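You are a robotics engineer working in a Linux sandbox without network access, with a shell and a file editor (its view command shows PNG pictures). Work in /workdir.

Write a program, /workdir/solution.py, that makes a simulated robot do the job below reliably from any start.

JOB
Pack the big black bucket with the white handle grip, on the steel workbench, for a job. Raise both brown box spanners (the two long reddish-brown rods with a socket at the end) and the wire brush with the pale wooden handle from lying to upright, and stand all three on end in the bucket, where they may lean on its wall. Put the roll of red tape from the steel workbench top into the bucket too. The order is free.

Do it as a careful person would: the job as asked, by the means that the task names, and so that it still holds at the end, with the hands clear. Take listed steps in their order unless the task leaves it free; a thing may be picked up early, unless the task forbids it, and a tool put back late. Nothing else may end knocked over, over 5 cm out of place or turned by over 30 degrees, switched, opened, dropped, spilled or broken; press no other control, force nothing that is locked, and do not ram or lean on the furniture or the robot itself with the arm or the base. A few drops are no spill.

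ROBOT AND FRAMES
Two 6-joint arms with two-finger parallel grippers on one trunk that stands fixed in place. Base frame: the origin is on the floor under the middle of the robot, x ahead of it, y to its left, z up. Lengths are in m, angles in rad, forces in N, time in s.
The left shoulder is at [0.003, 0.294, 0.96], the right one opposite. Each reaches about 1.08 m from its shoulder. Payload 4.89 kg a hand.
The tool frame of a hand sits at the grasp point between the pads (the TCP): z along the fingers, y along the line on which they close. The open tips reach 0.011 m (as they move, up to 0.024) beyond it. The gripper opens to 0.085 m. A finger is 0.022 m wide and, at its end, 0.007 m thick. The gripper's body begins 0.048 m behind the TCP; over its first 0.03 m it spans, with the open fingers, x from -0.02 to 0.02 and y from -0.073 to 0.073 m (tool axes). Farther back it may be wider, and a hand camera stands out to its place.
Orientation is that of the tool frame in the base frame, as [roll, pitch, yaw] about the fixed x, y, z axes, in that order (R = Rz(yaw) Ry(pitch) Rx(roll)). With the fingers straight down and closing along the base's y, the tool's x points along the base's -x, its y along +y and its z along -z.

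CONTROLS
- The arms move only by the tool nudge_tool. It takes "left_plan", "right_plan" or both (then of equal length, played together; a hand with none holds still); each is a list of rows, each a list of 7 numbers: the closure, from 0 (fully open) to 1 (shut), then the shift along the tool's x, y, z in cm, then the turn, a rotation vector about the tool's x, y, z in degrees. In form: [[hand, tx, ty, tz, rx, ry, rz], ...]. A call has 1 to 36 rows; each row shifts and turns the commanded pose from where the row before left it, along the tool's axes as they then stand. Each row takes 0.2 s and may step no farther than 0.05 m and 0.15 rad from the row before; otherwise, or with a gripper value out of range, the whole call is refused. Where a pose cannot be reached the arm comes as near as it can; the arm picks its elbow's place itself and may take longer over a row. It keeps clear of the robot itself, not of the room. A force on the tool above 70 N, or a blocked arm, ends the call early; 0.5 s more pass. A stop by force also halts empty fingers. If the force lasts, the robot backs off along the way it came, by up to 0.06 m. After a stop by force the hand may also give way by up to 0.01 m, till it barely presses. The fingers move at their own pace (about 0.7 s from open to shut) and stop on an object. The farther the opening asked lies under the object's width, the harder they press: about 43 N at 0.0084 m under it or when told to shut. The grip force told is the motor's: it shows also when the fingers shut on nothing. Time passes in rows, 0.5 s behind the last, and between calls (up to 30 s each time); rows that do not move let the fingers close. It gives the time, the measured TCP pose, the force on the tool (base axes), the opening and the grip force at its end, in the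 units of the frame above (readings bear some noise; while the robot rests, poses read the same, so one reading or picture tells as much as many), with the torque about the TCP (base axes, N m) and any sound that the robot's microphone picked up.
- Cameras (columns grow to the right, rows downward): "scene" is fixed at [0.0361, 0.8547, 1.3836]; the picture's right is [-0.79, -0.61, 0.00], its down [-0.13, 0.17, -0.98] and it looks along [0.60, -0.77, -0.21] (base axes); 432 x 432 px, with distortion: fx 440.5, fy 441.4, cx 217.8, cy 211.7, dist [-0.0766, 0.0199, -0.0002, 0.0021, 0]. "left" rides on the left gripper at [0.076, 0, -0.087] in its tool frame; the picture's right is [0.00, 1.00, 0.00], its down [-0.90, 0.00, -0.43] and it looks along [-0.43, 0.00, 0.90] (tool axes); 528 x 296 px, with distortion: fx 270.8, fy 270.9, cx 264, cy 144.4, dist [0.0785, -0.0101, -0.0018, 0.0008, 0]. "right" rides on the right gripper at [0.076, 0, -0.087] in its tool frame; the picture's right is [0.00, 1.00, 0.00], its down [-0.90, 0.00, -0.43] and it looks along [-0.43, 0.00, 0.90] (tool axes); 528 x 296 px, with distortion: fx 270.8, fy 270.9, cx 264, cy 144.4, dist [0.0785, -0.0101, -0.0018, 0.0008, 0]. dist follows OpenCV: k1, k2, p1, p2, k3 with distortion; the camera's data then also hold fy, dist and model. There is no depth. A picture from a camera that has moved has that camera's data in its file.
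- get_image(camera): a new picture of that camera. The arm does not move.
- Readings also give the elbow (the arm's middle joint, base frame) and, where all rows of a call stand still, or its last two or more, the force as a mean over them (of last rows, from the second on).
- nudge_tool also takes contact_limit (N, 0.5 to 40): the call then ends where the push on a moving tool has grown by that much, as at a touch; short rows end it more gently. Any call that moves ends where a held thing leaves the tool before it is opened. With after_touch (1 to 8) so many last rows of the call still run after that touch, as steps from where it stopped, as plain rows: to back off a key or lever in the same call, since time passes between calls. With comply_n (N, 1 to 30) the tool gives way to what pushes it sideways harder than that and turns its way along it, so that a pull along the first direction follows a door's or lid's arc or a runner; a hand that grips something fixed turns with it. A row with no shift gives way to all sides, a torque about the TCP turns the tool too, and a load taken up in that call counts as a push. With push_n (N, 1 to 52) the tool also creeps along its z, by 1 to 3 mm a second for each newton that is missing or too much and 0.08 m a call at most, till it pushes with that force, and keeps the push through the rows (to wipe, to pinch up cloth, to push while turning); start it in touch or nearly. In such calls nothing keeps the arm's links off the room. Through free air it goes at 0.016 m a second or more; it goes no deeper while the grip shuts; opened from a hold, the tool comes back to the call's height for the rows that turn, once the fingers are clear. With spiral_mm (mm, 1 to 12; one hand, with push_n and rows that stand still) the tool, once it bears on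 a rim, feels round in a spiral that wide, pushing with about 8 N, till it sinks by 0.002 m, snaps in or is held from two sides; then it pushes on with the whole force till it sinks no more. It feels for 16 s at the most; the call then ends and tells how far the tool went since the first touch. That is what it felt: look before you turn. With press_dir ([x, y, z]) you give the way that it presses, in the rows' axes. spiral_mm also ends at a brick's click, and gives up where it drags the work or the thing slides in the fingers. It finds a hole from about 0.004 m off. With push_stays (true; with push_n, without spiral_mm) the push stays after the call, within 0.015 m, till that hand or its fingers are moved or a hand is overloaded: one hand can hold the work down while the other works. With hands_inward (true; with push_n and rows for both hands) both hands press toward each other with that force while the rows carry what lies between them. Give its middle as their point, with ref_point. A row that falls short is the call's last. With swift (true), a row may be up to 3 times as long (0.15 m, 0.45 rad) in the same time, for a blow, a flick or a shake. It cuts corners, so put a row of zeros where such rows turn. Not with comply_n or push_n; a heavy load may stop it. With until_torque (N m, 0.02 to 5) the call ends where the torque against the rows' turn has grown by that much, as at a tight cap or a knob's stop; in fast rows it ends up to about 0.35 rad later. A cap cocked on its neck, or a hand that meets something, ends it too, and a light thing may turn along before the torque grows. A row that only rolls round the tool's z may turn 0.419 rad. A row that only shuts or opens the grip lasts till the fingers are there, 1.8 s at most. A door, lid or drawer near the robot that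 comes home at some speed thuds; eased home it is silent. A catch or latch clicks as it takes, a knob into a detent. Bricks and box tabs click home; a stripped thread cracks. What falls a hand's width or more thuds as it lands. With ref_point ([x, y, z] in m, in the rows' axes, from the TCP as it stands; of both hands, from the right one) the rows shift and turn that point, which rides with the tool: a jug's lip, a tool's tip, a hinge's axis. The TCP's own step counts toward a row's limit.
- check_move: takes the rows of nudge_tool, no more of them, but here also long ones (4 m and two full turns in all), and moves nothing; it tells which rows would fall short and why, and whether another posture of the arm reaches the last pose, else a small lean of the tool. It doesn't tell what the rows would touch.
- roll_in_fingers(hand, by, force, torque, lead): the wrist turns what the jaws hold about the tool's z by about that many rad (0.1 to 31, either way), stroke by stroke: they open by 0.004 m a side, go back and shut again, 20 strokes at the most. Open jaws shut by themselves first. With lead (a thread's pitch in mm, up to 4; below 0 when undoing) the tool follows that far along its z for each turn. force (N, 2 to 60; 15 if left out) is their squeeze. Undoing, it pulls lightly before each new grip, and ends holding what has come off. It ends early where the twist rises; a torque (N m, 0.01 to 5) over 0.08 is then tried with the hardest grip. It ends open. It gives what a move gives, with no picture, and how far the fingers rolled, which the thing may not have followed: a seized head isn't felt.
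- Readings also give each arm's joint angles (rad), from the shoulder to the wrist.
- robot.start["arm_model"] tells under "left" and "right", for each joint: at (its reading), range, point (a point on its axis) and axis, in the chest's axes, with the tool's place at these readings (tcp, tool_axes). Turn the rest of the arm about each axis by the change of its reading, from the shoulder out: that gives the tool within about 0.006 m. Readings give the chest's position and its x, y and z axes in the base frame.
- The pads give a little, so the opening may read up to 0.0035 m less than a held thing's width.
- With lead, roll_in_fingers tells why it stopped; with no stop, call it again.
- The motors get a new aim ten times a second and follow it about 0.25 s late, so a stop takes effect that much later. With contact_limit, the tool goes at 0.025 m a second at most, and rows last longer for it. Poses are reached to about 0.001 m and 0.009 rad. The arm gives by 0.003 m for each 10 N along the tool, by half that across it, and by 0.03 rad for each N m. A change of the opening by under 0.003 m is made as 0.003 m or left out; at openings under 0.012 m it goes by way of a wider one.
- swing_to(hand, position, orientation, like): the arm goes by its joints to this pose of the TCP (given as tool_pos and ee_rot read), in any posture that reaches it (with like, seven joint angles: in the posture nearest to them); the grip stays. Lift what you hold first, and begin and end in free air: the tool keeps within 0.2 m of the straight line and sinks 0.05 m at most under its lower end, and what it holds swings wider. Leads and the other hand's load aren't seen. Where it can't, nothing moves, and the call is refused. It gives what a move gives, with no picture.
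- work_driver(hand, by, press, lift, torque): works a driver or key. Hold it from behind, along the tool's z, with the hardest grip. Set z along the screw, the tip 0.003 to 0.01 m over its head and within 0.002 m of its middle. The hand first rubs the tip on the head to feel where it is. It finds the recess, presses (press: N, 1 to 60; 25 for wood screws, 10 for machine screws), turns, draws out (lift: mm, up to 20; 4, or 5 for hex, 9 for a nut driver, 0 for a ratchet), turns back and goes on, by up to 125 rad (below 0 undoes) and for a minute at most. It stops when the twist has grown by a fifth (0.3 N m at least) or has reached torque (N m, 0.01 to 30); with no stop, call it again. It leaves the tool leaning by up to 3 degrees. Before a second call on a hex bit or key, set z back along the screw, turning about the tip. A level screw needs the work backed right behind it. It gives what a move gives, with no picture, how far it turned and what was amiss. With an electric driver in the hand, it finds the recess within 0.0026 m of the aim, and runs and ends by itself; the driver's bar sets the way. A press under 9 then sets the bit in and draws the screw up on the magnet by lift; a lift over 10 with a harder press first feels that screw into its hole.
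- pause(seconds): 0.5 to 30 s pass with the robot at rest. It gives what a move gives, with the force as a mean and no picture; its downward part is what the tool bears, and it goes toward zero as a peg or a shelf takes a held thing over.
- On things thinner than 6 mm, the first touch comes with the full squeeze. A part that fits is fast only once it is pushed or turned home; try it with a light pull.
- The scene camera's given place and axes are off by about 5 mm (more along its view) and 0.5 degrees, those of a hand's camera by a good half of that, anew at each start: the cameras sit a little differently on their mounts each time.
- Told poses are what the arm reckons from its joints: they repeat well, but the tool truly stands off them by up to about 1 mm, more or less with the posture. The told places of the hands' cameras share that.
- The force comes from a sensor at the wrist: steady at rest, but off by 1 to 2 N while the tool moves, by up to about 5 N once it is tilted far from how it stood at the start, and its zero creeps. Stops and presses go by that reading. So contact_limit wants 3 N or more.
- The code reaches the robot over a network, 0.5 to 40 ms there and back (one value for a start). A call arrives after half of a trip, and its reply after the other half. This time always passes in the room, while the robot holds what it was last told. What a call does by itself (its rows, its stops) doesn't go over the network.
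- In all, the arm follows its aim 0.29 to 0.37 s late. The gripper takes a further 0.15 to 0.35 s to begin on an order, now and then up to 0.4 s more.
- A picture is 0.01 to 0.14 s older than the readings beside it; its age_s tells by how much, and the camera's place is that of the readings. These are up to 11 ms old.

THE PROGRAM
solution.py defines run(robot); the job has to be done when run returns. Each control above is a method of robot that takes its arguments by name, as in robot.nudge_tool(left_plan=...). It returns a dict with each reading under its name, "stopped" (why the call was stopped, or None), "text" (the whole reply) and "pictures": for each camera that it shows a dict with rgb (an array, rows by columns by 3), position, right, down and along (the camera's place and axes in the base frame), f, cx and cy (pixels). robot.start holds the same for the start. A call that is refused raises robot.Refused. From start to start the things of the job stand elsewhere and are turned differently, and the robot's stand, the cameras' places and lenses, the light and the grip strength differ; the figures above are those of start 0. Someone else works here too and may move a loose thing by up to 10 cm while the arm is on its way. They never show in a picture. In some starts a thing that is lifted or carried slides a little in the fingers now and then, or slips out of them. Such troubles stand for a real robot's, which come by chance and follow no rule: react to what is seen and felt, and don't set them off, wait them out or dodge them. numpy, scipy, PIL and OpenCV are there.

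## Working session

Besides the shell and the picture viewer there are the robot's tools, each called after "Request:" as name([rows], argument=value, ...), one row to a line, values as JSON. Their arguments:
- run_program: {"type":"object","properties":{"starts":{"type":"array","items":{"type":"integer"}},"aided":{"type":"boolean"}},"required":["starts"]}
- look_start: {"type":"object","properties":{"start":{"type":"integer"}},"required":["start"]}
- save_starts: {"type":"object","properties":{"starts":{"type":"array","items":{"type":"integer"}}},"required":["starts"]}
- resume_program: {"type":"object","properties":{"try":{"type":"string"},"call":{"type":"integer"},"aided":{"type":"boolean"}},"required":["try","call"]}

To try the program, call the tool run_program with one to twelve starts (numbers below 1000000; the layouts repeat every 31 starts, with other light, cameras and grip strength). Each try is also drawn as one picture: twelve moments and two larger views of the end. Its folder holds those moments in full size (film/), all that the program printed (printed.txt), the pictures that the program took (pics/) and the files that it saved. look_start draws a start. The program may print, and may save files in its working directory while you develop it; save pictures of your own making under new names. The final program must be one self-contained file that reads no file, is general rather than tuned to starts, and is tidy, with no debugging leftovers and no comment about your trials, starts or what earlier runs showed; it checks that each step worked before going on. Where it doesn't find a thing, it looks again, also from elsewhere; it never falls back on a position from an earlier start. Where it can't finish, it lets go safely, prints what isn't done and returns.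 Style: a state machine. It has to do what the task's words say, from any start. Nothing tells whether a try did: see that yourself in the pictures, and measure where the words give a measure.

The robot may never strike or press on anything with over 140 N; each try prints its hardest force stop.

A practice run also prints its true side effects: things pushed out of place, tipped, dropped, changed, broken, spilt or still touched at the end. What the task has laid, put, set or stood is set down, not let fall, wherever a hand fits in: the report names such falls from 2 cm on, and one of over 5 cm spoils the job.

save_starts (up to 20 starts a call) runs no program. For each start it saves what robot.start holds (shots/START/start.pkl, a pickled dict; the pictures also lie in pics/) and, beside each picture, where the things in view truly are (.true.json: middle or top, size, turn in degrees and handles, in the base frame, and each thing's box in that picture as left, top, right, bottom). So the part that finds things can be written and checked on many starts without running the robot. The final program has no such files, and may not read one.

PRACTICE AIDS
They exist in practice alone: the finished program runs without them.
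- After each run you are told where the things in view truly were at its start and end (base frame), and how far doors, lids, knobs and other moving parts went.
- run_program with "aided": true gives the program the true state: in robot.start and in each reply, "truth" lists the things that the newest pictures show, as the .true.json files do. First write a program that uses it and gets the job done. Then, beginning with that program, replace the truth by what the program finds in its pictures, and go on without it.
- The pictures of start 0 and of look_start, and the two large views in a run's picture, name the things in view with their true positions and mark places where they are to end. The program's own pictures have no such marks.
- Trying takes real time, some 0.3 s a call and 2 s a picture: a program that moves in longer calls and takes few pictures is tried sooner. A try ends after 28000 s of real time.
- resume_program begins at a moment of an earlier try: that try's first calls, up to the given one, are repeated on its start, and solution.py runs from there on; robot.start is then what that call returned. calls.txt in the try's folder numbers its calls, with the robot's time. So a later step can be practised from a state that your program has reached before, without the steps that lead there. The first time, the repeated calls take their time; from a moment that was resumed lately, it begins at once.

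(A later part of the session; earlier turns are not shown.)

```bash
cd /workdir && wc -l dev/core.py dev/plan.py dev/see.py dev/job.py
```

```text
  193 dev/core.py
  244 dev/plan.py
  436 dev/see.py
  581 dev/job.py
 1454 total
```

```bash
cd /workdir && cat dev/job.py | head -520
```

```text
# The job.

class Bench:
    """What lies on the bench, and the choice of how to take it and where to put it down."""

    def __init__(self, room):
        self.room = room
        self.front = room.bucket[0] - FLOOR_RADIUS      # the bucket stands at the front edge
        strip = grid(self.front + np.arange(0.01, 0.2, 0.01), np.arange(-0.8, 0.8, 0.01), BENCH).reshape(-1, 3)
        self.strip = strip[np.abs(strip[:, 1] - room.bucket[1]) > 0.16]
        self.corners = [self.front - 0.01, room.bucket[1] - 1.15], [self.front + 0.42, room.bucket[1] + 0.45]
        self.things = []
        self.free = None        # tells how far points are from everything but these things
        self.first_free = None  # the same, from before the tape was first taken up
        self.misses = []        # grasps that came to nothing

    def missed(self, thing):
        return [grasp for grasp in self.misses if np.linalg.norm(grasp.thing.centre - thing.centre) < 0.015]

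    def look_for(self, kind, views, low, high):
        """The things of a kind that the views show, best first.

        A tape that has fallen may stand on its edge. It then looks like other red things,
        so it is sought only where the bench was free."""
        def was_free(spots):
            return (self.first_free(np.linspace(spots, spots + [0.06, 0], 12)) > 0.008).all(0)

        found = find(kind, views, low, high, self.strip)
        if kind == "tape" and self.first_free:
            standing = matches(TAPE_ON_EDGE, ON_EDGE, views, low, high, self.strip, was_free)
            best = max(standing, key=lambda thing: thing.score, default=None)
            if best and all(likeness(best, views, self.strip) > likeness(thing, views, self.strip) + 0.05
                            for thing in found):
                return [best]
        return found

    def take_stock(self, views, wanted):
        """Find the wanted things in the views; returns whether all show plainly."""
        self.things = []
        for kind, count in wanted.items():
            found = self.look_for(kind, views, *self.corners)
            self.things += sorted(found, key=lambda thing: 0.06 * len(self.missed(thing)) - thing.score)[:count]
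        self.free = Clutter(views, *self.corners, self.strip).apart_from(self.things)
        return sum(thing.score > PLAIN for thing in self.things) == sum(wanted.values())

    def find_near(self, thing, view):
        """The plainest thing of its kind about where this one lay, other than the known ones, or None."""
        low, high = np.maximum(thing.centre[:2] - 0.13, self.corners[0]), thing.centre[:2] + 0.13
        return next((found for found in self.look_for(thing.kind, [view], low, high) if found.score > PLAIN
                     and all(other.distance(found.line()).mean() > 0.005 for other in self.others(thing))), None)

    def others(self, thing):
        return [other for other in self.things if other is not thing]

    def swap(self, thing, new):
        self.things[self.things.index(thing)] = new

    def room_at(self, points, thing):
        """The least distance from these points to anything on the bench but this thing."""
        return min([self.free(points).min()] + [other.distance(points).min() for other in self.others(thing)])

    def finger_room(self, grasp, thing=None):
        """The room beside the open fingers. thing: the one to be moved there, which is then out of the way."""
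        return self.room_at(grasp.fingers(), thing or grasp.thing)

    def cramp(self, grasp, thing=None):
        return 3 * max(0.008 - self.finger_room(grasp, thing), 0)

    def overhang(self, arm, poses, held=None):
        """How far low parts of the arm, and of what it holds, reach over things of unknown height."""
        centres, radii, _ = arm.body(poses, arm.width)
        depths = ((radii - self.free(centres)) * (centres[..., 2] - radii < CLUTTER + 0.025)).ravel()
        if held:
            depths = np.r_[depths, (held.shape.radius - self.free(held.spheres(poses))).ravel()]
        return max(depths.max(), 0.0)

    def brink(self, grasp):
        """By how much a thing is nearer to the bench's edge than is safe, lying or lifted."""
        return max(self.front + 0.07 - grasp.thing.centre[0] - min(grasp.over[0] - grasp.pose[0], 0), 0)

    def merit(self, grasp):
        """Room for the arm and the fingers, and a liking for the usual grip and for one that has not failed."""
        shape, (heading, tilt) = grasp.shape, grasp.pose[3:]
        repeats = sum(np.abs((miss.pose - grasp.pose) * [1, 1, 0, 0.001, 0]).max() < 0.012
                      for miss in self.missed(grasp.thing))
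        rank = shape.to_carry.index(grasp.place) if grasp.place in shape.to_carry else 0
        return (min(grasp.room, 0.05) - self.cramp(grasp) - 0.4 * self.overhang(grasp.arm, grasp.pose[None])
                - 0.3 * self.brink(grasp) - 0.005 * rank - 0.005 * shape.openings.index(grasp.opening) - 0.04 * repeats
                - 2e-4 * abs(tilt - shape.tilt) - 2e-5 * abs(heading - 180))

    def grasps(self, arm, thing, packing):
        """The grasps that the arm can make, the best first. After a miss, the other opening is tried."""
        grasps = self.room.grasps(arm, thing, packing)
        for grasp in grasps:
            if self.finger_room(grasp) < 0.005 or len(self.missed(thing)) % 2:
                grasp.opening = thing.shape.openings[1]
        return sorted(grasps, key=lambda grasp: -self.merit(grasp))

    def spots(self, thing):
        """Free places on the bench for a thing, with their ratings, the best first."""
        rated = []
        for x, y, heading in product(self.front + np.arange(0.04, 0.21, 0.015),
                                     self.room.bucket[1] - np.arange(0.22, 0.8, 0.03),
                                     (0,) if thing.shape is TAPE else (55, 70, 85, 270, 285, 300)):
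            spot = thing.at((x, y), heading)
            line, radius = spot.line(), thing.shape.radius
            gap = min(self.free(line).min() - radius, self.free(spot.centre) - 0.035)
            apart = min([other.distance(line).min() for other in self.others(thing)]
                        + [bucket_distance(line, self.room.bucket).min() - 0.015]) - radius
            period = 360 if thing.kind == "brush" else 180
            turn = abs((heading - thing.heading + period / 2) % period - period / 2)
            if line[:, 0].min() - self.front - radius > 0.008 and apart > 0.012:
                rating = min(gap, 0.025) + 0.3 * min(x - self.front, 0.1) + 0.3 * min(apart, 0.035)
                rated.append((rating - 0.015 * np.linalg.norm(spot.centre - thing.centre) - 1e-4 * turn, spot))
        return sorted(rated, key=lambda pair: -pair[0])

    def ease(self, packer, thing, spot):
        """How well the packing arm gets at the thing on a spot. None unless it does so even a little farther away."""
        shape, eases = thing.shape, []
        farther = spot.at(spot.centre + 0.012 * flat(heading_of(spot.centre - packer.base)), spot.heading)
        for way in [(heading, TAPE_TILT) for heading in (180, 210, 240)] if shape is TAPE else [(0, ROD_TILT)]:
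            grasp = Grasp(packer, spot, *way, shape.to_raise, shape.openings[0]).choose_approach(self.room)
            if grasp.room > 0.025 and grasp.of(farther, self.room).room > 0.012:
                eases.append(min(grasp.room, 0.05) - self.brink(grasp) - self.cramp(grasp, thing))
        return max(eases, default=None)

    def tipping(self, grasp):
        """For a tape on its edge: a pose close by at which it leans far enough to settle on its face, and a rating."""
        thing, options = grasp.thing, [(None, -1.0)]
        into_the_open = flat(heading_of(self.room.bucket + [0, -0.45, 0] - thing.centre))
        for tilt, shift in product((36, 15, 0, -28), (0, 0.05, 0.1, 0.16)):
            end = pose(grasp.pose[:3] + shift * into_the_open + 0.003 * UP, grasp.pose[3], tilt)
            way, turn = sample([grasp.pose, end]), abs(tilt - grasp.pose[4])
            room = self.room.clearance(grasp.arm, [grasp.pose, end, shifted(end, 0.19 * UP)], grasp.opening)
            free = min(self.room_at(way[:, :3], thing), end[0] - self.front)
            if turn > 26 and room > 0.008:
                options.append((end, 1e-3 * min(turn, 50) + min(room, 0.03) + 2 * min(free, 0.05) - 0.1 * shift
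                                - self.overhang(grasp.arm, way) + self.merit(grasp)))
        return max(options, key=lambda option: option[1])

    def relay(self, arm, packer, thing):
        """A grasp for this arm and a spot where the packing arm gets at the thing, or None."""
        grasps = self.grasps(arm, thing, False)[:8]
        merits = [self.merit(grasp) for grasp in grasps]
        best, choice = -1.0, None
        for rating, spot in self.spots(thing) if grasps else ():
            if rating + 0.05 + merits[0] < best + 0.003:
                break
            ease = self.ease(packer, thing, spot)
            for grasp, merit in zip(grasps, merits) if ease is not None else ():
                if rating + ease + merit <= best:
                    break
                turns = {"tape": (0, *(heading - grasp.back for heading in (180, 150, 210, 240))),
                         "spanner": (0, 180), "brush": (0,)}[thing.kind]
                for turn in turns:
                    target = grasp.of(spot.at(spot.centre, spot.heading + turn), self.room)
                    swing = abs(target.pose[3] - grasp.pose[3])
                    value = rating + ease + merit - self.cramp(target, thing) - 1e-4 * swing
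                    if target.room > 0.025 and value > best:
                        best, choice = value, (grasp, target.thing)
        return choice


WANTED = Counter(tape=1, spanner=2, brush=1)    # in the order of packing: the hand needs the whole bucket for the tape
PARKED = {"left": pose([0.42, 0.45, 1.34], 180, 0), "right": pose([0.36, -0.56, 1.3], 180, 0)}
SIDES = (-60, 90, 15)       # of the bucket, for the rods in their order
CAMERA = np.array([0.076, 0.0, -0.087])
FAR_TURN = 13               # of a rod in the fingers, in degrees: too much to make up for inside the bucket
PATIENCE = 30               # setbacks and changes of plan


class Setback(Exception):
    """A step has not worked."""


class Job:
    """The state machine: each state is a method that returns the next one.

    locate_bucket -> inspect -> survey (-> search) -> choose -> approach -> grip -> carry -> insert -> touch_down
    -> release, then inspect again, and finish once all is seen in the bucket. Only the left arm reaches into it:
    what that cannot take where it lies goes from grip to relay first. A setback in any state leads to recover."""

    def __init__(self, robot):
        self.robot = robot
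        self.left, self.right = Arm(robot, "left"), Arm(robot, "right")
        self.room = self.bench = None
        self.grasp = self.spot = None   # spot: where the thing is to be relayed to
        self.way_out = []               # back to free air, for the hand that has the grasp
        self.released = Counter()       # let go in the bucket
        self.carried = Counter()        # on its way there since the last look into it
        self.packed = Counter()         # seen in it
        self.tops = []                  # of the rods, where they were let go
        self.views = []
        self.setbacks = self.searches = self.toppled = 0

    def run(self):
        state = self.locate_bucket
        while state:
            try:
                state = state()
            except (Setback, self.robot.Refused) as trouble:
                print("Setback:", trouble)
                self.setbacks += 1
                if state == self.let_go:
                    break
                state = self.recover if self.setbacks < PATIENCE + 3 else self.let_go
        self.report()

    # Steps that the states share.

    def go(self, arm, *ways, **options):
        if not arm.move(*ways, **options):
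            raise Setback(arm.stopped or "the %s hand fell short of its goal" % arm.name)

    def travel(self, arm, goal, held=None):
        ways = self.room.route(arm, arm.pose, goal, held)
        if not ways:
            raise Setback("no free way for the %s hand" % arm.name)
        self.go(arm, *ways)

    def park(self, arm):
        if np.linalg.norm(arm.pose[:3] - PARKED[arm.name][:3]) > 0.02:
            self.travel(arm, PARKED[arm.name])

    def look_from(self, arm, place, heading, tilt):
        self.park(self.right if arm is self.left else self.left)
        self.travel(arm, arm.within_reach(pose(place, heading, tilt)))
        return arm.look()

    def leave(self):
        ways, self.way_out = self.way_out, self.way_out[-1:]
        self.go(self.grasp.arm, *ways, step=0.025)
        self.way_out = []

    def holds(self):
        low, high = self.grasp.shape.widths
        return self.grasp.arm.closure == 1 and low < self.grasp.arm.width < high

    def check_hold(self):
        if not self.holds():
            raise Setback("the %s is not in the fingers" % self.grasp.thing.kind)

    def check_seat(self, least=FAR_TURN, strict=False):
        """See how a rod sits in the hand; returns how far it has turned there, if by so many degrees at least.

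        strict: a rod that does not look the way it was to be held is a setback."""
        self.check_hold()
        grasp = self.grasp
        if grasp.thing.kind == "tape" or grasp.shape is BRUSH_ON_SIDE:
            return 0
        centre, slant, fit = sit_in_hand(grasp.arm.look(), grasp)
        if strict and fit < 0.6:
            self.bench.misses.append(grasp)
            raise Setback("the %s does not sit in the hand as it should" % grasp.thing.kind)
        turn = abs(slant - grasp.slant)
        if fit < 0.6 or turn < least:
            return 0
        grasp.centre, grasp.slant = centre, slant
        return turn

    def set_down(self, spot):
        """Lay what the hand holds on the bench below it, and draw back."""
        arm = self.grasp.arm
        self.check_seat()
        target = self.grasp.laying(spot, self.room)
        self.way_out = [target.over]
        self.go(arm, target.lifted, step=0.02)
        for force in (7, 15):
            arm.move(shifted(target.pose, -0.008 * UP), step=0.01, contact_limit=force)
            self.check_hold()
            if arm.pose[2] - target.pose[2] < 0.015:
                arm.open_to(target.opening)
                self.way_out.insert(0, target.near)
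                return self.leave()
        raise Setback("the %s does not come down on the bench" % spot.kind)

    def way_in(self, sides=range(-105, 121, 15)):
        """The poses that take what the left hand holds into the bucket, a rod to the best of these sides."""
        grasp = self.grasp
        if grasp.shape is TAPE:
            ways, room = self.room.tape_way(grasp)
        else:
            liked = SIDES[min(len(self.room.standing), 2)]
            options = [self.room.rod_way(grasp, side, grasp.shape.lean + more)
                       for side in sorted(sides, key=lambda s: abs(s - liked)) for more in (0, -3)]
            ways, room = max(options, key=lambda option: min(option[1], 0.006))
        turn = grasp.slant - grasp.pose[4]
        if room < (0.002 if turn else -0.008) or turn < -11:
            raise Setback("the %s does not go into the bucket the way it is held" % grasp.thing.kind)
        return ways

    def stands(self, foot, top):
        """Whether a rod seen in the bucket is upright, with its top on a side where one was let go."""
        upright = (top - foot)[2] > 0.85 * np.linalg.norm(top - foot)
        return upright and any(np.linalg.norm(top - put) < 0.14 for put in self.tops)

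    def report(self):
        missing = WANTED - self.packed
        if missing:
            print("Not done, not seen in the bucket:", ", ".join(missing.elements()))
        if self.toppled:
            print("Not done: %d of the tools in the bucket do not stand as they were put." % self.toppled)
        if not missing and not self.toppled:
            print("Done: the tape lies in the bucket, and the brush and both spanners stand in it.")

    # The states.

    def locate_bucket(self):
        """Look along the bench for the bucket's rim."""
        for y in (0.36, 0.6, 0.12):
            self.go(self.left, self.left.within_reach(pose([0.58, y, 1.37], 180, 8)))
            centre, score = find_bucket(self.left.look(), np.array([0.7, y]), 0.25)
            if score > 0.33:
                self.room = Room(centre)
                self.bench = Bench(self.room)
                return self.inspect
        raise Setback("the bucket is not to be seen")

    def inspect(self):
        """Look into the bucket from two sides: where it stands and what is in it."""
        self.left.open_to(OPENING)
        views, centres = [], []
        for heading in (45, 300):
            camera = self.room.bucket + [-0.02, 0, 1.48]
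            views.append(self.look_from(self.left, camera - axes_of(pose(camera, heading, 25)) @ CAMERA, heading, 25))
            centre, score = find_bucket(views[-1], self.room.bucket, 0.13)
            centres += [centre] * (score > 0.33)
        if not centres:
            self.room = None
            raise Setback("the bucket is no longer where it was")
        self.room.bucket = np.mean(centres, 0)
        contents, seen, rods = Contents(views, self.room.bucket), Counter(), []
        expected = (self.released | self.packed) + self.carried
        for shape in (TAPE, BRUSH, SPANNER, SPANNER):
            if seen[shape.kind] < expected[shape.kind]:
                place, score = contents.tape() if shape is TAPE else contents.rod(shape)
                if score > 0.35:
                    seen[shape.kind] += 1
                    if shape is TAPE:
                        self.room.tape = place
                    else:
                        rods.append(place)
        if len(rods) >= len(self.room.standing):
            self.room.standing = rods
        self.toppled = sum(not self.stands(*rod) for rod in rods)
        self.packed, self.carried = self.packed | seen, Counter()
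        return self.survey if WANTED - self.packed else self.finish

    def survey(self):
        """Look over the bench for what is still to be packed."""
        front, y = self.bench.front, self.room.bucket[1]
        self.views = [self.look_from(self.right, [front + 0.05, y + dy, 1.24], 180, 6) for dy in (-0.8, -0.56, -0.33)]
        complete = self.bench.take_stock(self.views, WANTED - self.packed)
        return self.choose if complete else self.search

    def search(self):
        """Look from other places for what the survey has not shown."""
        front, y, wanted = self.bench.front, self.room.bucket[1], WANTED - self.packed
        views = [self.look_from(self.right, [front + 0.1, y + dy, 1.3], 180, -4) for dy in (-0.95, -0.68, -0.44)]
        views += [self.look_from(self.left, [front + 0.05, y + dy, 1.36], 180, 0) for dy in (-0.2, 0.25)]
        if not self.bench.take_stock(views, wanted):
            self.bench.take_stock(views + self.views, wanted)
        return self.choose

    def choose(self):
        """Plan for the next thing in the order, but put off a rod that has failed or lies under another."""
        def rank(thing):
            under = any(other.score > thing.score and other.distance(thing.line()).min() < 0
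                        for other in self.bench.others(thing))
            order = list(WANTED).index(thing.kind)
            return thing.kind != "tape", len(self.bench.missed(thing)), under, order, thing.centre[0]

        if self.setbacks >= PATIENCE:
            return self.finish
        for thing in sorted(self.bench.things, key=rank):
            if self.plan(thing):
                return self.approach
        self.searches += 1
        return self.inspect if self.searches < 3 else self.finish

    def plan(self, thing):
        """Choose the next grasp of a thing: one to lay it flat, to pack it or else to relay it."""
        if thing.shape is TAPE_ON_EDGE:
            grasps = [grasp for arm in (self.right, self.left) for grasp in self.bench.grasps(arm, thing, False)
                      if self.bench.tipping(grasp)[0] is not None]
            self.grasp = max(grasps, key=lambda grasp: self.bench.tipping(grasp)[1], default=self.grasp)
            return bool(grasps)
        direct = self.bench.grasps(self.left, thing, True)
        choice = (direct[0], None) if direct else None
        if not direct or self.bench.finger_room(direct[0]) < 0.002 or len(self.bench.missed(thing)) % 3 == 2:
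            choice = (self.bench.relay(self.right, self.left, thing) or choice
                      or self.bench.relay(self.left, self.left, thing))
        if choice:
            self.grasp, self.spot = choice
        return bool(choice)

    def approach(self):
        """Go over the thing and look whether it still lies as it did."""
        grasp, bench = self.grasp, self.bench
        arm, thing = grasp.arm, grasp.thing
        self.park(self.right if arm is self.left else self.left)
        arm.open_to(grasp.opening)
        self.travel(arm, grasp.over)
        view = arm.look()
        same, near = find_again(thing, view, bench.strip, close=False), bench.find_near(thing, view)
        if same and near and (near.score > same.score + 0.1 or thing.kind == "tape" and near.shape is not same.shape):
            same = None
        if same and max(same.score, thing.score) > PLAIN:
            bench.swap(thing, same)
            self.grasp = grasp.of(same, self.room)
            return self.grip
        if not near:
            bench.misses.append(grasp)
            raise Setback("the %s is no longer there" % thing)
        self.setbacks += 1
        bench.swap(thing, near)
        return self.choose

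    def grip(self):
        """Come close, take a last look, and close the fingers on the thing."""
        grasp, arm = self.grasp, self.grasp.arm
        self.bench.misses.append(grasp)
        self.way_out = [grasp.over]
        self.go(arm, grasp.near, step=0.01, contact_limit=6)
        thing = find_again(grasp.thing, arm.look(), self.bench.strip, close=True)
        if not thing:
            raise Setback("the %s is no longer there" % grasp.thing)
        self.bench.swap(grasp.thing, thing)
        grasp = self.grasp = grasp.of(thing, self.room)
        self.way_out = [grasp.near, grasp.over]
        arm.move(grasp.near, grasp.pose, step=0.01, contact_limit=5)
        if np.linalg.norm(arm.pose[:3] - grasp.pose[:3]) > 0.008:
            raise Setback("the fingers met something at the %s" % thing)
        arm.open_to(0)
        self.check_hold()
        self.bench.misses.pop()
        if thing.kind == "tape":
            self.bench.first_free = self.bench.first_free or self.bench.free
        return self.lay_flat if grasp.shape is TAPE_ON_EDGE else self.relay if self.spot else self.carry

    def lay_flat(self):
        """Tip the tape from its edge onto its face; the next survey tells whether that has worked."""
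        grasp, arm = self.grasp, self.grasp.arm
        end = self.bench.tipping(grasp)[0]
        if end is not None:
            self.way_out = [shifted(end, 0.19 * UP)]
            self.go(arm, shifted(grasp.pose, 0.003 * UP), end, step=0.01, turn=4)
            arm.move(shifted(end, -0.01 * UP), step=0.005, contact_limit=5)
        arm.open_to(grasp.opening)
        self.leave()
        self.bench.misses.append(grasp)
        self.setbacks += 1
        return self.survey

    def relay(self):
        """Move the thing along the bench, low over it where the way is known to be free."""
        grasp, bench, arm = self.grasp, self.bench, self.grasp.arm
        target = grasp.of(self.spot, self.room)
        low = [grasp.lifted, target.lifted]
        if self.room.clearance(arm, low, arm.width, grasp) > 0.025 and bench.overhang(arm, sample(low), grasp) < 0.01:
            self.way_out = []
            self.go(arm, grasp.lifted, step=0.025)
            self.check_hold()
            self.go(arm, target.lifted, step=0.03)
        else:
            self.leave()
            self.check_hold()
            self.travel(arm, target.over, grasp)
        self.set_down(self.spot)
        thing = find_again(self.spot, arm.look(), bench.strip, close=False)
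        if not thing:
            raise Setback("the %s is not where it was laid" % self.spot.kind)
        thing.score = max(thing.score, self.spot.score)
        bench.swap(grasp.thing, thing)
        direct = bench.grasps(self.left, thing, True)
        if not direct:
            raise Setback("the left hand does not get at the %s" % thing)
        self.grasp, self.spot = direct[0], None
        return self.approach

    def carry(self):
        """Bring the thing over the bucket, a rod upright."""
        self.carried = Counter([self.grasp.thing.kind])
        self.leave()
        self.check_seat(strict=not self.bench.missed(self.grasp.thing))
        self.travel(self.left, self.way_in()[0], self.grasp)
        return self.insert

    def insert(self):
        """Lower the thing halfway into the bucket."""
        grasp, arm = self.grasp, self.left
        turned = self.check_seat(grasp.shape.play)
        entry, middle, *_ = self.way_in()
        if turned:
            self.travel(arm, entry, grasp)
        self.way_out = [entry]
        self.go(arm, middle, step=0.01, contact_limit=6)
        return self.insert_anew if self.check_seat(grasp.shape.play) >= FAR_TURN else self.touch_down

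    def touch_down(self):
        """Lower the thing until it touches the bottom. A rod that has turned in the fingers meanwhile is set again."""
        grasp, arm = self.grasp, self.left
        entry, middle, above, end = self.way_in(sides=[arm.pose[3] - 180])
        self.way_out = [above, middle, entry]
        beyond = shifted(end, -(0.006 if grasp.shape is TAPE else 0.03) * UP)
        arm.move(above, end, beyond, step=0.01, contact_limit=4)
        self.check_hold()
        if arm.pose[2] - end[2] > 0.028 or not (arm.stopped or grasp.shape is TAPE):
            raise Setback("the %s does not come down on the bucket's bottom" % grasp.thing.kind)
        turn = self.check_seat(grasp.shape.play + 1)
        if not turn or self.setbacks >= PATIENCE:
            return self.release
        if turn >= FAR_TURN:
            return self.insert_anew
        self.setbacks += 1
        self.go(arm, shifted(arm.pose, 0.05 * UP), step=0.01)
        return self.touch_down
```

```bash
cd /workdir && sed -n 520,600p dev/job.py && cat dev/plan.py
```

```text
    def insert_anew(self):
        """A rod has turned far in the fingers on its way down: draw it out to the entry that suits it now."""
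        self.setbacks += 1
        self.leave()
        self.travel(self.left, self.way_in()[0], self.grasp)
        return self.insert if self.setbacks < PATIENCE else self.recover

    def release(self):
        """Open the hand and draw it out of the bucket."""
        grasp, arm = self.grasp, self.left
        arm.open_to(0.072 if grasp.shape is TAPE else grasp.shape.openings[0])
        self.released, self.carried = (self.released | self.packed) + self.carried, Counter()
        foot, top = arm.position + grasp.ends() @ arm.axes.T - self.room.bucket
        if grasp.shape is TAPE:
            self.room.tape = foot
        else:
            self.room.standing.append((foot, top))
            self.tops.append(top)
            back = shifted(arm.pose, -0.06 * arm.axes[:, 2])
            self.way_out = [back, shifted(back, 0.15 * UP)]
        self.leave()
        return self.inspect

    def recover(self):
        """Get the hand back into free air and empty, then look again."""
        if not self.room:
            return self.locate_bucket if self.setbacks < PATIENCE else None
        if self.grasp:
            grasp, arm = self.grasp, self.grasp.arm
            arm.rest()
            if arm.closure == 1 and not self.holds():
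                arm.open_to(grasp.opening)
            if self.way_out:
                self.leave()
            if arm.pose[2] < CLUTTER + 0.05:
                self.go(arm, arm.within_reach(shifted(arm.pose, (CLUTTER + 0.08 - arm.pose[2]) * UP)), step=0.025)
            if self.holds():
                self.travel(arm, grasp.laying(grasp.thing, self.room).over, grasp)
                self.set_down(grasp.thing)
        if self.setbacks >= PATIENCE:
            return self.finish
        return self.survey if self.grasp and not self.carried and not self.released - self.packed else self.inspect

    def let_go(self):
        """The last resort: lower what is held until it rests on something, and open the hand."""
        if self.grasp and self.holds():
            arm = self.grasp.arm
            arm.move(shifted(arm.pose, (BENCH + 0.02 - arm.pose[2]) * UP), step=0.01, contact_limit=7)
            arm.open_to(self.grasp.opening)
            arm.move(shifted(arm.pose, 0.15 * UP), step=0.01, contact_limit=7)
        return None

    def finish(self):
        """Take both hands clear."""
        self.park(self.left)
        self.park(self.right)
        return None


def run(robot):
    Job(robot).run()


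# Things, grasps and free ways.

@dataclass(frozen=True)
class Shape:
    """A thing as it may lie on the bench, in m. Along a rod, places count from its middle toward its foot."""

    kind: str
    length: float
    outline: tuple      # places and half-widths, seen from above
    face: float         # the height of what is seen of it
    level: float        # the height of the part that is gripped
    rise: float         # of the TCP over that part
    openings: tuple     # to come with: the usual one, and one for tight places
    widths: tuple       # the least and the largest opening that holds it
    to_carry: tuple = (0.0,)    # places to grip it, the best first
    to_raise: float = 0.0
    tilt: float = 0.0           # the best one of the fingers to carry it, in degrees
    lean: float = 0.0           # in the bucket, in degrees
    play: float = 0.0           # the turn in the fingers from which it would not settle against the wall, in degrees

    @property
    def radius(self):
        return max(self.outline[1])


TAPE = Shape("tape", 0.0, ((0.0,), (0.029,)),
             face=0.017, level=0.0095, rise=0.0155, openings=(0.08, 0.074), widths=(0.05, 0.064))
TAPE_ON_EDGE = replace(TAPE, face=0.029, level=0.029, rise=0.006)     # its heading is that of its axis
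SPANNER = Shape("spanner", 0.31, ((-0.112, -0.108, 0.108, 0.112), (0.015, 0.0089, 0.0089, 0.015)),
                face=0.016, level=0.015, rise=0.014, openings=(0.044, 0.032), widths=(0.012, 0.036),
                to_carry=(0.0, -0.02, 0.02, -0.04, 0.04), to_raise=-0.025, tilt=20, lean=14, play=7)
BRUSH = Shape("brush", 0.266, ((-0.13, -0.015, 0.01), (0.012, 0.0097, 0.015)),
              face=0.037, level=0.033, rise=0.008, openings=(0.05, 0.034), widths=(0.009, 0.036),
              to_carry=(-0.028, -0.05, 0.03, -0.07), to_raise=-0.05, tilt=20, lean=18, play=4)
BRUSH_ON_BACK = replace(BRUSH, face=0.013, level=0.007, rise=0.0205, to_raise=-0.04, tilt=5, play=7)
BRUSH_ON_SIDE = replace(BRUSH, outline=((0.0, 0.012), (0.007, 0.03)), face=0.024, level=0.015, rise=0.014,
                        openings=(0.044, 0.03), to_carry=(-0.028, -0.05, -0.07))
ROD_TILT = 40       # of the fingers toward a rod's foot when it is taken up to be raised
TAPE_TILT = -14


class Thing:
    """A thing on the bench: its middle and, if it is a rod, the heading of its foot."""

    def __init__(self, shape, centre, heading=0.0, score=1.0, template=None):
        self.shape, self.kind, self.heading = shape, shape.kind, heading % 360
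        self.score, self.template = score, template
        self.centre = np.array([centre[0], centre[1], BENCH + shape.level])

    def at(self, centre, heading):
        return Thing(self.shape, centre, heading, self.score, self.template)

    def line(self):
        return self.centre + np.linspace(-0.5, 0.5, 15)[:, None] * self.shape.length * flat(self.heading)

    def distance(self, points):
        """From its outline, seen from above."""
        offset = (points - self.centre) * [1, 1, 0]
        if self.kind == "tape":
            return np.linalg.norm(offset, axis=-1) - self.shape.radius
        along, across = offset @ flat(self.heading), offset @ flat(self.heading + 90)
        beyond = np.abs(along) - self.shape.length / 2
        beside = np.abs(across) - np.interp(along, *self.shape.outline)
        return np.where(beyond > 0, np.hypot(beyond, np.maximum(beside, 0)), beside)

    def __str__(self):
        return "%s at (%.2f, %.2f)" % (self.kind, *self.centre[:2])


class Grasp:
    """How a hand takes a thing, and how the thing then lies in the tool frame.

    back: the camera faces away from the thing's heading. place: where the fingers are, along the thing."""

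    def __init__(self, arm, thing, back, tilt, place, opening):
        self.arm, self.thing, self.shape = arm, thing, thing.shape
        self.back, self.place, self.opening = back, place, opening
        spot = thing.centre + place * flat(thing.heading) + self.shape.rise * UP
        self.pose = pose(spot, (thing.heading + back) % 360, tilt)
        self.centre = (thing.centre - spot) @ axes_of(self.pose)
        self.slant = tilt       # of a rod, from the tool's x toward its z
        self.near = shifted(self.pose, 0.05 * UP)
        self.lifted = shifted(self.pose, 0.085 * UP)
        self.over = shifted(self.pose, 0.19 * UP)
        self.room = -1.0

    def of(self, thing, room):
        """The same grasp of the thing where it lies now."""
        return Grasp(self.arm, thing, self.back, self.pose[4], self.place, self.opening).choose_approach(room)

    def laying(self, thing, room):
        """The grasp that lays the thing there: as level as the arm can hold it, the way it sits in the hand now."""
        for tilt in np.linspace(self.slant, self.pose[4], 4):
            target = Grasp(self.arm, thing, self.back, tilt, self.place, self.opening)
            if target.choose_approach(room).room > 0.012 or tilt == self.pose[4]:
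                return target

    @property
    def forward(self):
        return np.array([np.cos(np.radians(self.slant)), 0, np.sin(np.radians(self.slant))])

    def ends(self):
        """The end on the camera's side, then the other one."""
        return self.centre + np.outer([0.5, -0.5], self.forward) * self.shape.length

    def spheres(self, poses):
        return poses[:, None, :3] + np.linspace(*self.ends(), 14) @ axes_of(poses).transpose(0, 2, 1)

    def fingers(self):
        """Points on the outer sides of the open fingers, at their tips and at their roots."""
        points = [(x, s * (self.opening / 2 + y), z) for s in (-1, 1) for x in (-0.011, 0.011)
                  for y, z in ((0.001, 0.02), (0.007, 0.02), (0.009, -0.005))]
        return self.pose[:3] + np.array(points) @ axes_of(self.pose).T

    def choose_approach(self, room):
        """Come from above, or at a slant where that leaves more room."""
        inward, back = flat(heading_of(self.arm.base - self.pose[:3])), -axes_of(self.pose)[:, 2]
        away = flat(heading_of(self.pose[:3] - room.bucket))
        for side in (0 * UP, 0.04 * inward, 0.08 * inward, 0.04 * away, 0.2 * (back - back[2] * UP)):
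            over = shifted(self.pose, side + 0.19 * UP)
            gap = min(room.clearance(self.arm, [over, self.near, self.pose], self.opening),
                      room.clearance(self.arm, [over, self.near], 0, self) + 0.005)
            if min(gap, 0.04) > min(self.room, 0.04) + 0.003:
                self.room, self.over = gap, over
            if gap > 0.04:
                break
        return self


class Room:
    """What the arms keep clear of: the bucket and what stands in it."""

    def __init__(self, bucket):
        self.bucket = bucket
        self.standing = []      # the rods' feet and tops, from the bucket's middle
        self.tape = None        # the tape's middle, likewise

    def gaps(self, arm, poses, width, held=None, aloft=False):
        """The room at each pose. One near the end of the arm's reach has little, one beyond it none.

        aloft: on a quick way, which stays over the clutter and gives rods, held or standing, a wide berth."""
        centres, radii, slack = arm.body(poses, width)
        berth = 0.035 if aloft else 0.0
        room = bucket_distance(centres, self.bucket)
        if held:
            load = held.spheres(poses)
            centres = np.concatenate([centres, load], 1)
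            radii = np.r_[radii, np.full(load.shape[1], held.shape.radius)]
            room = np.concatenate([room, bucket_distance(load, self.bucket) - berth * (held.shape is not TAPE)], 1)
        for foot, top in self.standing:
            room = np.minimum(room, segment_distance(centres, self.bucket + foot, self.bucket + top) - 0.014 - berth)
        if aloft:
            room = np.minimum(room, centres[..., 2] - CLUTTER)
        return np.minimum((room - radii).min(1), 0.01 + 4 * slack)

    def clearance(self, arm, ways, width, held=None, aloft=False):
        """The least room along a way."""
        return float(self.gaps(arm, sample(ways, 0.02, 4), width, held, aloft).min())

    def route(self, arm, start, goal, held=None):
        """Waypoints through free air, over whatever lies on the bench, or None.

        Two waypoints are drawn at random again and again, each time around the best ones so far.
        The tape is kept level if that can be done."""
        def cost(vias):
            ends = np.broadcast_to(np.array([start, goal]), vias.shape)
            corners = np.concatenate([ends[:, :1], vias, ends[:, 1:]], 1)
            legs = np.diff(corners, axis=1)
            poses = (corners[:, :-1, None] + legs[:, :, None] * np.linspace(0.04, 0.96, 12)[:, None]).reshape(-1, 5)
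            tight = np.maximum(0.05 - self.gaps(arm, poses, arm.width, held, aloft=True), 0) / 0.02
            if held:
                tight += np.maximum(self.bucket[0] - 0.05 - poses[:, 0], 0) / 0.06
            length = np.linalg.norm(legs * [1, 1, 1, 0.002, 0.003], axis=-1)
            return ((1 + (tight ** 3).reshape(*length.shape, -1).mean(-1)) * (length + 0.03)).sum(1)

        if self.clearance(arm, [start, goal], arm.width, held, aloft=True) > 0.04:
            return [goal]
        needed = min(self.gaps(arm, np.array([start, goal]), arm.width, held, aloft=True).min() - 0.005, 0.015)
        random = np.random.default_rng(0)
        for boldness in (1, 1.5, 2):
            best = start + np.array([[0.3], [0.7]]) * (goal - start)
            level = held and held.shape is TAPE and boldness < 2
            spread = boldness * np.array([0.06, 0.08, 0.07, 30, 0 if level else 20])
            for _ in range(9):
                vias = best + spread * random.normal(size=(70, 2, 5))
                vias[0] = best
                vias = vias[np.argsort(cost(vias))[:10]]
                best, spread = vias[0], 0.5 * spread + 0.4 * vias.std(0)
            if self.clearance(arm, [start, *best, goal], arm.width, held, aloft=True) > needed:
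                return [*best, goal]
        return None

    def grasps(self, arm, thing, packing):
        """The grasps that this arm can make. packing: ones that serve to put the thing in the bucket."""
        shape = thing.shape
        if shape is TAPE_ON_EDGE:
            options = [(back, t, 0.0) for back in (0, 180) for t in (48, 36, 15, -15, -28)]
        elif shape is TAPE:
            tilts = (TAPE_TILT,) if packing else (0, 15, -15, 28, -28, 45)
            options = [(heading, t, 0.0) for heading in range(30, 331, 15) for t in tilts]
        elif packing:
            options = [(0, ROD_TILT, shape.to_raise)] + [(180, ROD_TILT, -shape.to_raise)] * (thing.kind == "spanner")
        else:
            options = [(back, t, place) for back in (0, 180) for t in (5, 20, 35) for place in shape.to_carry]
        grasps = [Grasp(arm, thing, *option, shape.openings[0]).choose_approach(self) for option in options]
        roomy = [grasp for grasp in grasps if grasp.room > 0.012]
        return roomy if roomy or packing else [grasp for grasp in grasps if grasp.room > 0.002]

    def tape_way(self, grasp):
        """Poses that bring the tape in level and put its low edge on the bottom, and the room that they leave."""
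        options = []
        for tilt, heading, dx, dy in product((19, 20.5, 22), (145, 153, 161),
                                             (-0.034, -0.03, -0.026), (-0.021, -0.017, -0.013)):
            slope = np.radians(tilt - grasp.slant)
            level = FLOOR + TAPE.radius * np.sin(slope) + TAPE.level * np.cos(slope)
            end = pose(self.bucket + [dx, dy, level], heading, tilt)
            end = shifted(end, -axes_of(end) @ grasp.centre)
            above = self.bucket + [-0.04, -0.02, RIM + 0.075]
            ways = [pose(above, heading, grasp.slant), pose(above, heading, tilt), shifted(end, 0.1 * UP), end]
            options.append((ways, self.clearance(grasp.arm, ways, 0.07)))
        return max(options, key=lambda option: option[1])

    def rod_way(self, grasp, side, lean):
        """Poses that bring a rod in over the rim and stand it leaning toward the wall
        on this side (a heading), and the room that they leave."""
        def at(foot, angle, heading=side + 180):
            p = pose(foot, heading, grasp.slant - 90 + angle)
            return shifted(p, -axes_of(p) @ grasp.ends()[0])

        base = self.bucket + (FLOOR + 0.004) * UP
        out = RIM_RADIUS - 0.019 - (RIM - FLOOR) * np.tan(np.radians(lean))
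        spot = base + out * flat(side)
        inside = [at(base + (out - 0.03) * flat(side) + 0.13 * UP, lean - 6),
                  at(spot + 0.06 * UP - 0.004 * flat(side), lean - 3), at(spot, lean)]
        entries = [at(self.bucket + [-0.03, 0, RIM + 0.07], 4, 180 + share * side) for share in (1, 0.6, 0.3)]
        rooms = [min(self.clearance(grasp.arm, [entry, *inside[:2]], 0.025, grasp), 0.02) for entry in entries]
        room = min(max(rooms), self.clearance(grasp.arm, inside[1:], grasp.opening))
        if self.tape is not None:
            room = min(room, np.linalg.norm((spot - self.bucket - self.tape)[:2]) - 0.038)
        for foot, _ in self.standing:
            room = min(room, np.linalg.norm((spot - self.bucket - foot)[:2]) - 0.028)
        return [entries[np.argmax(rooms)], *inside], room
```

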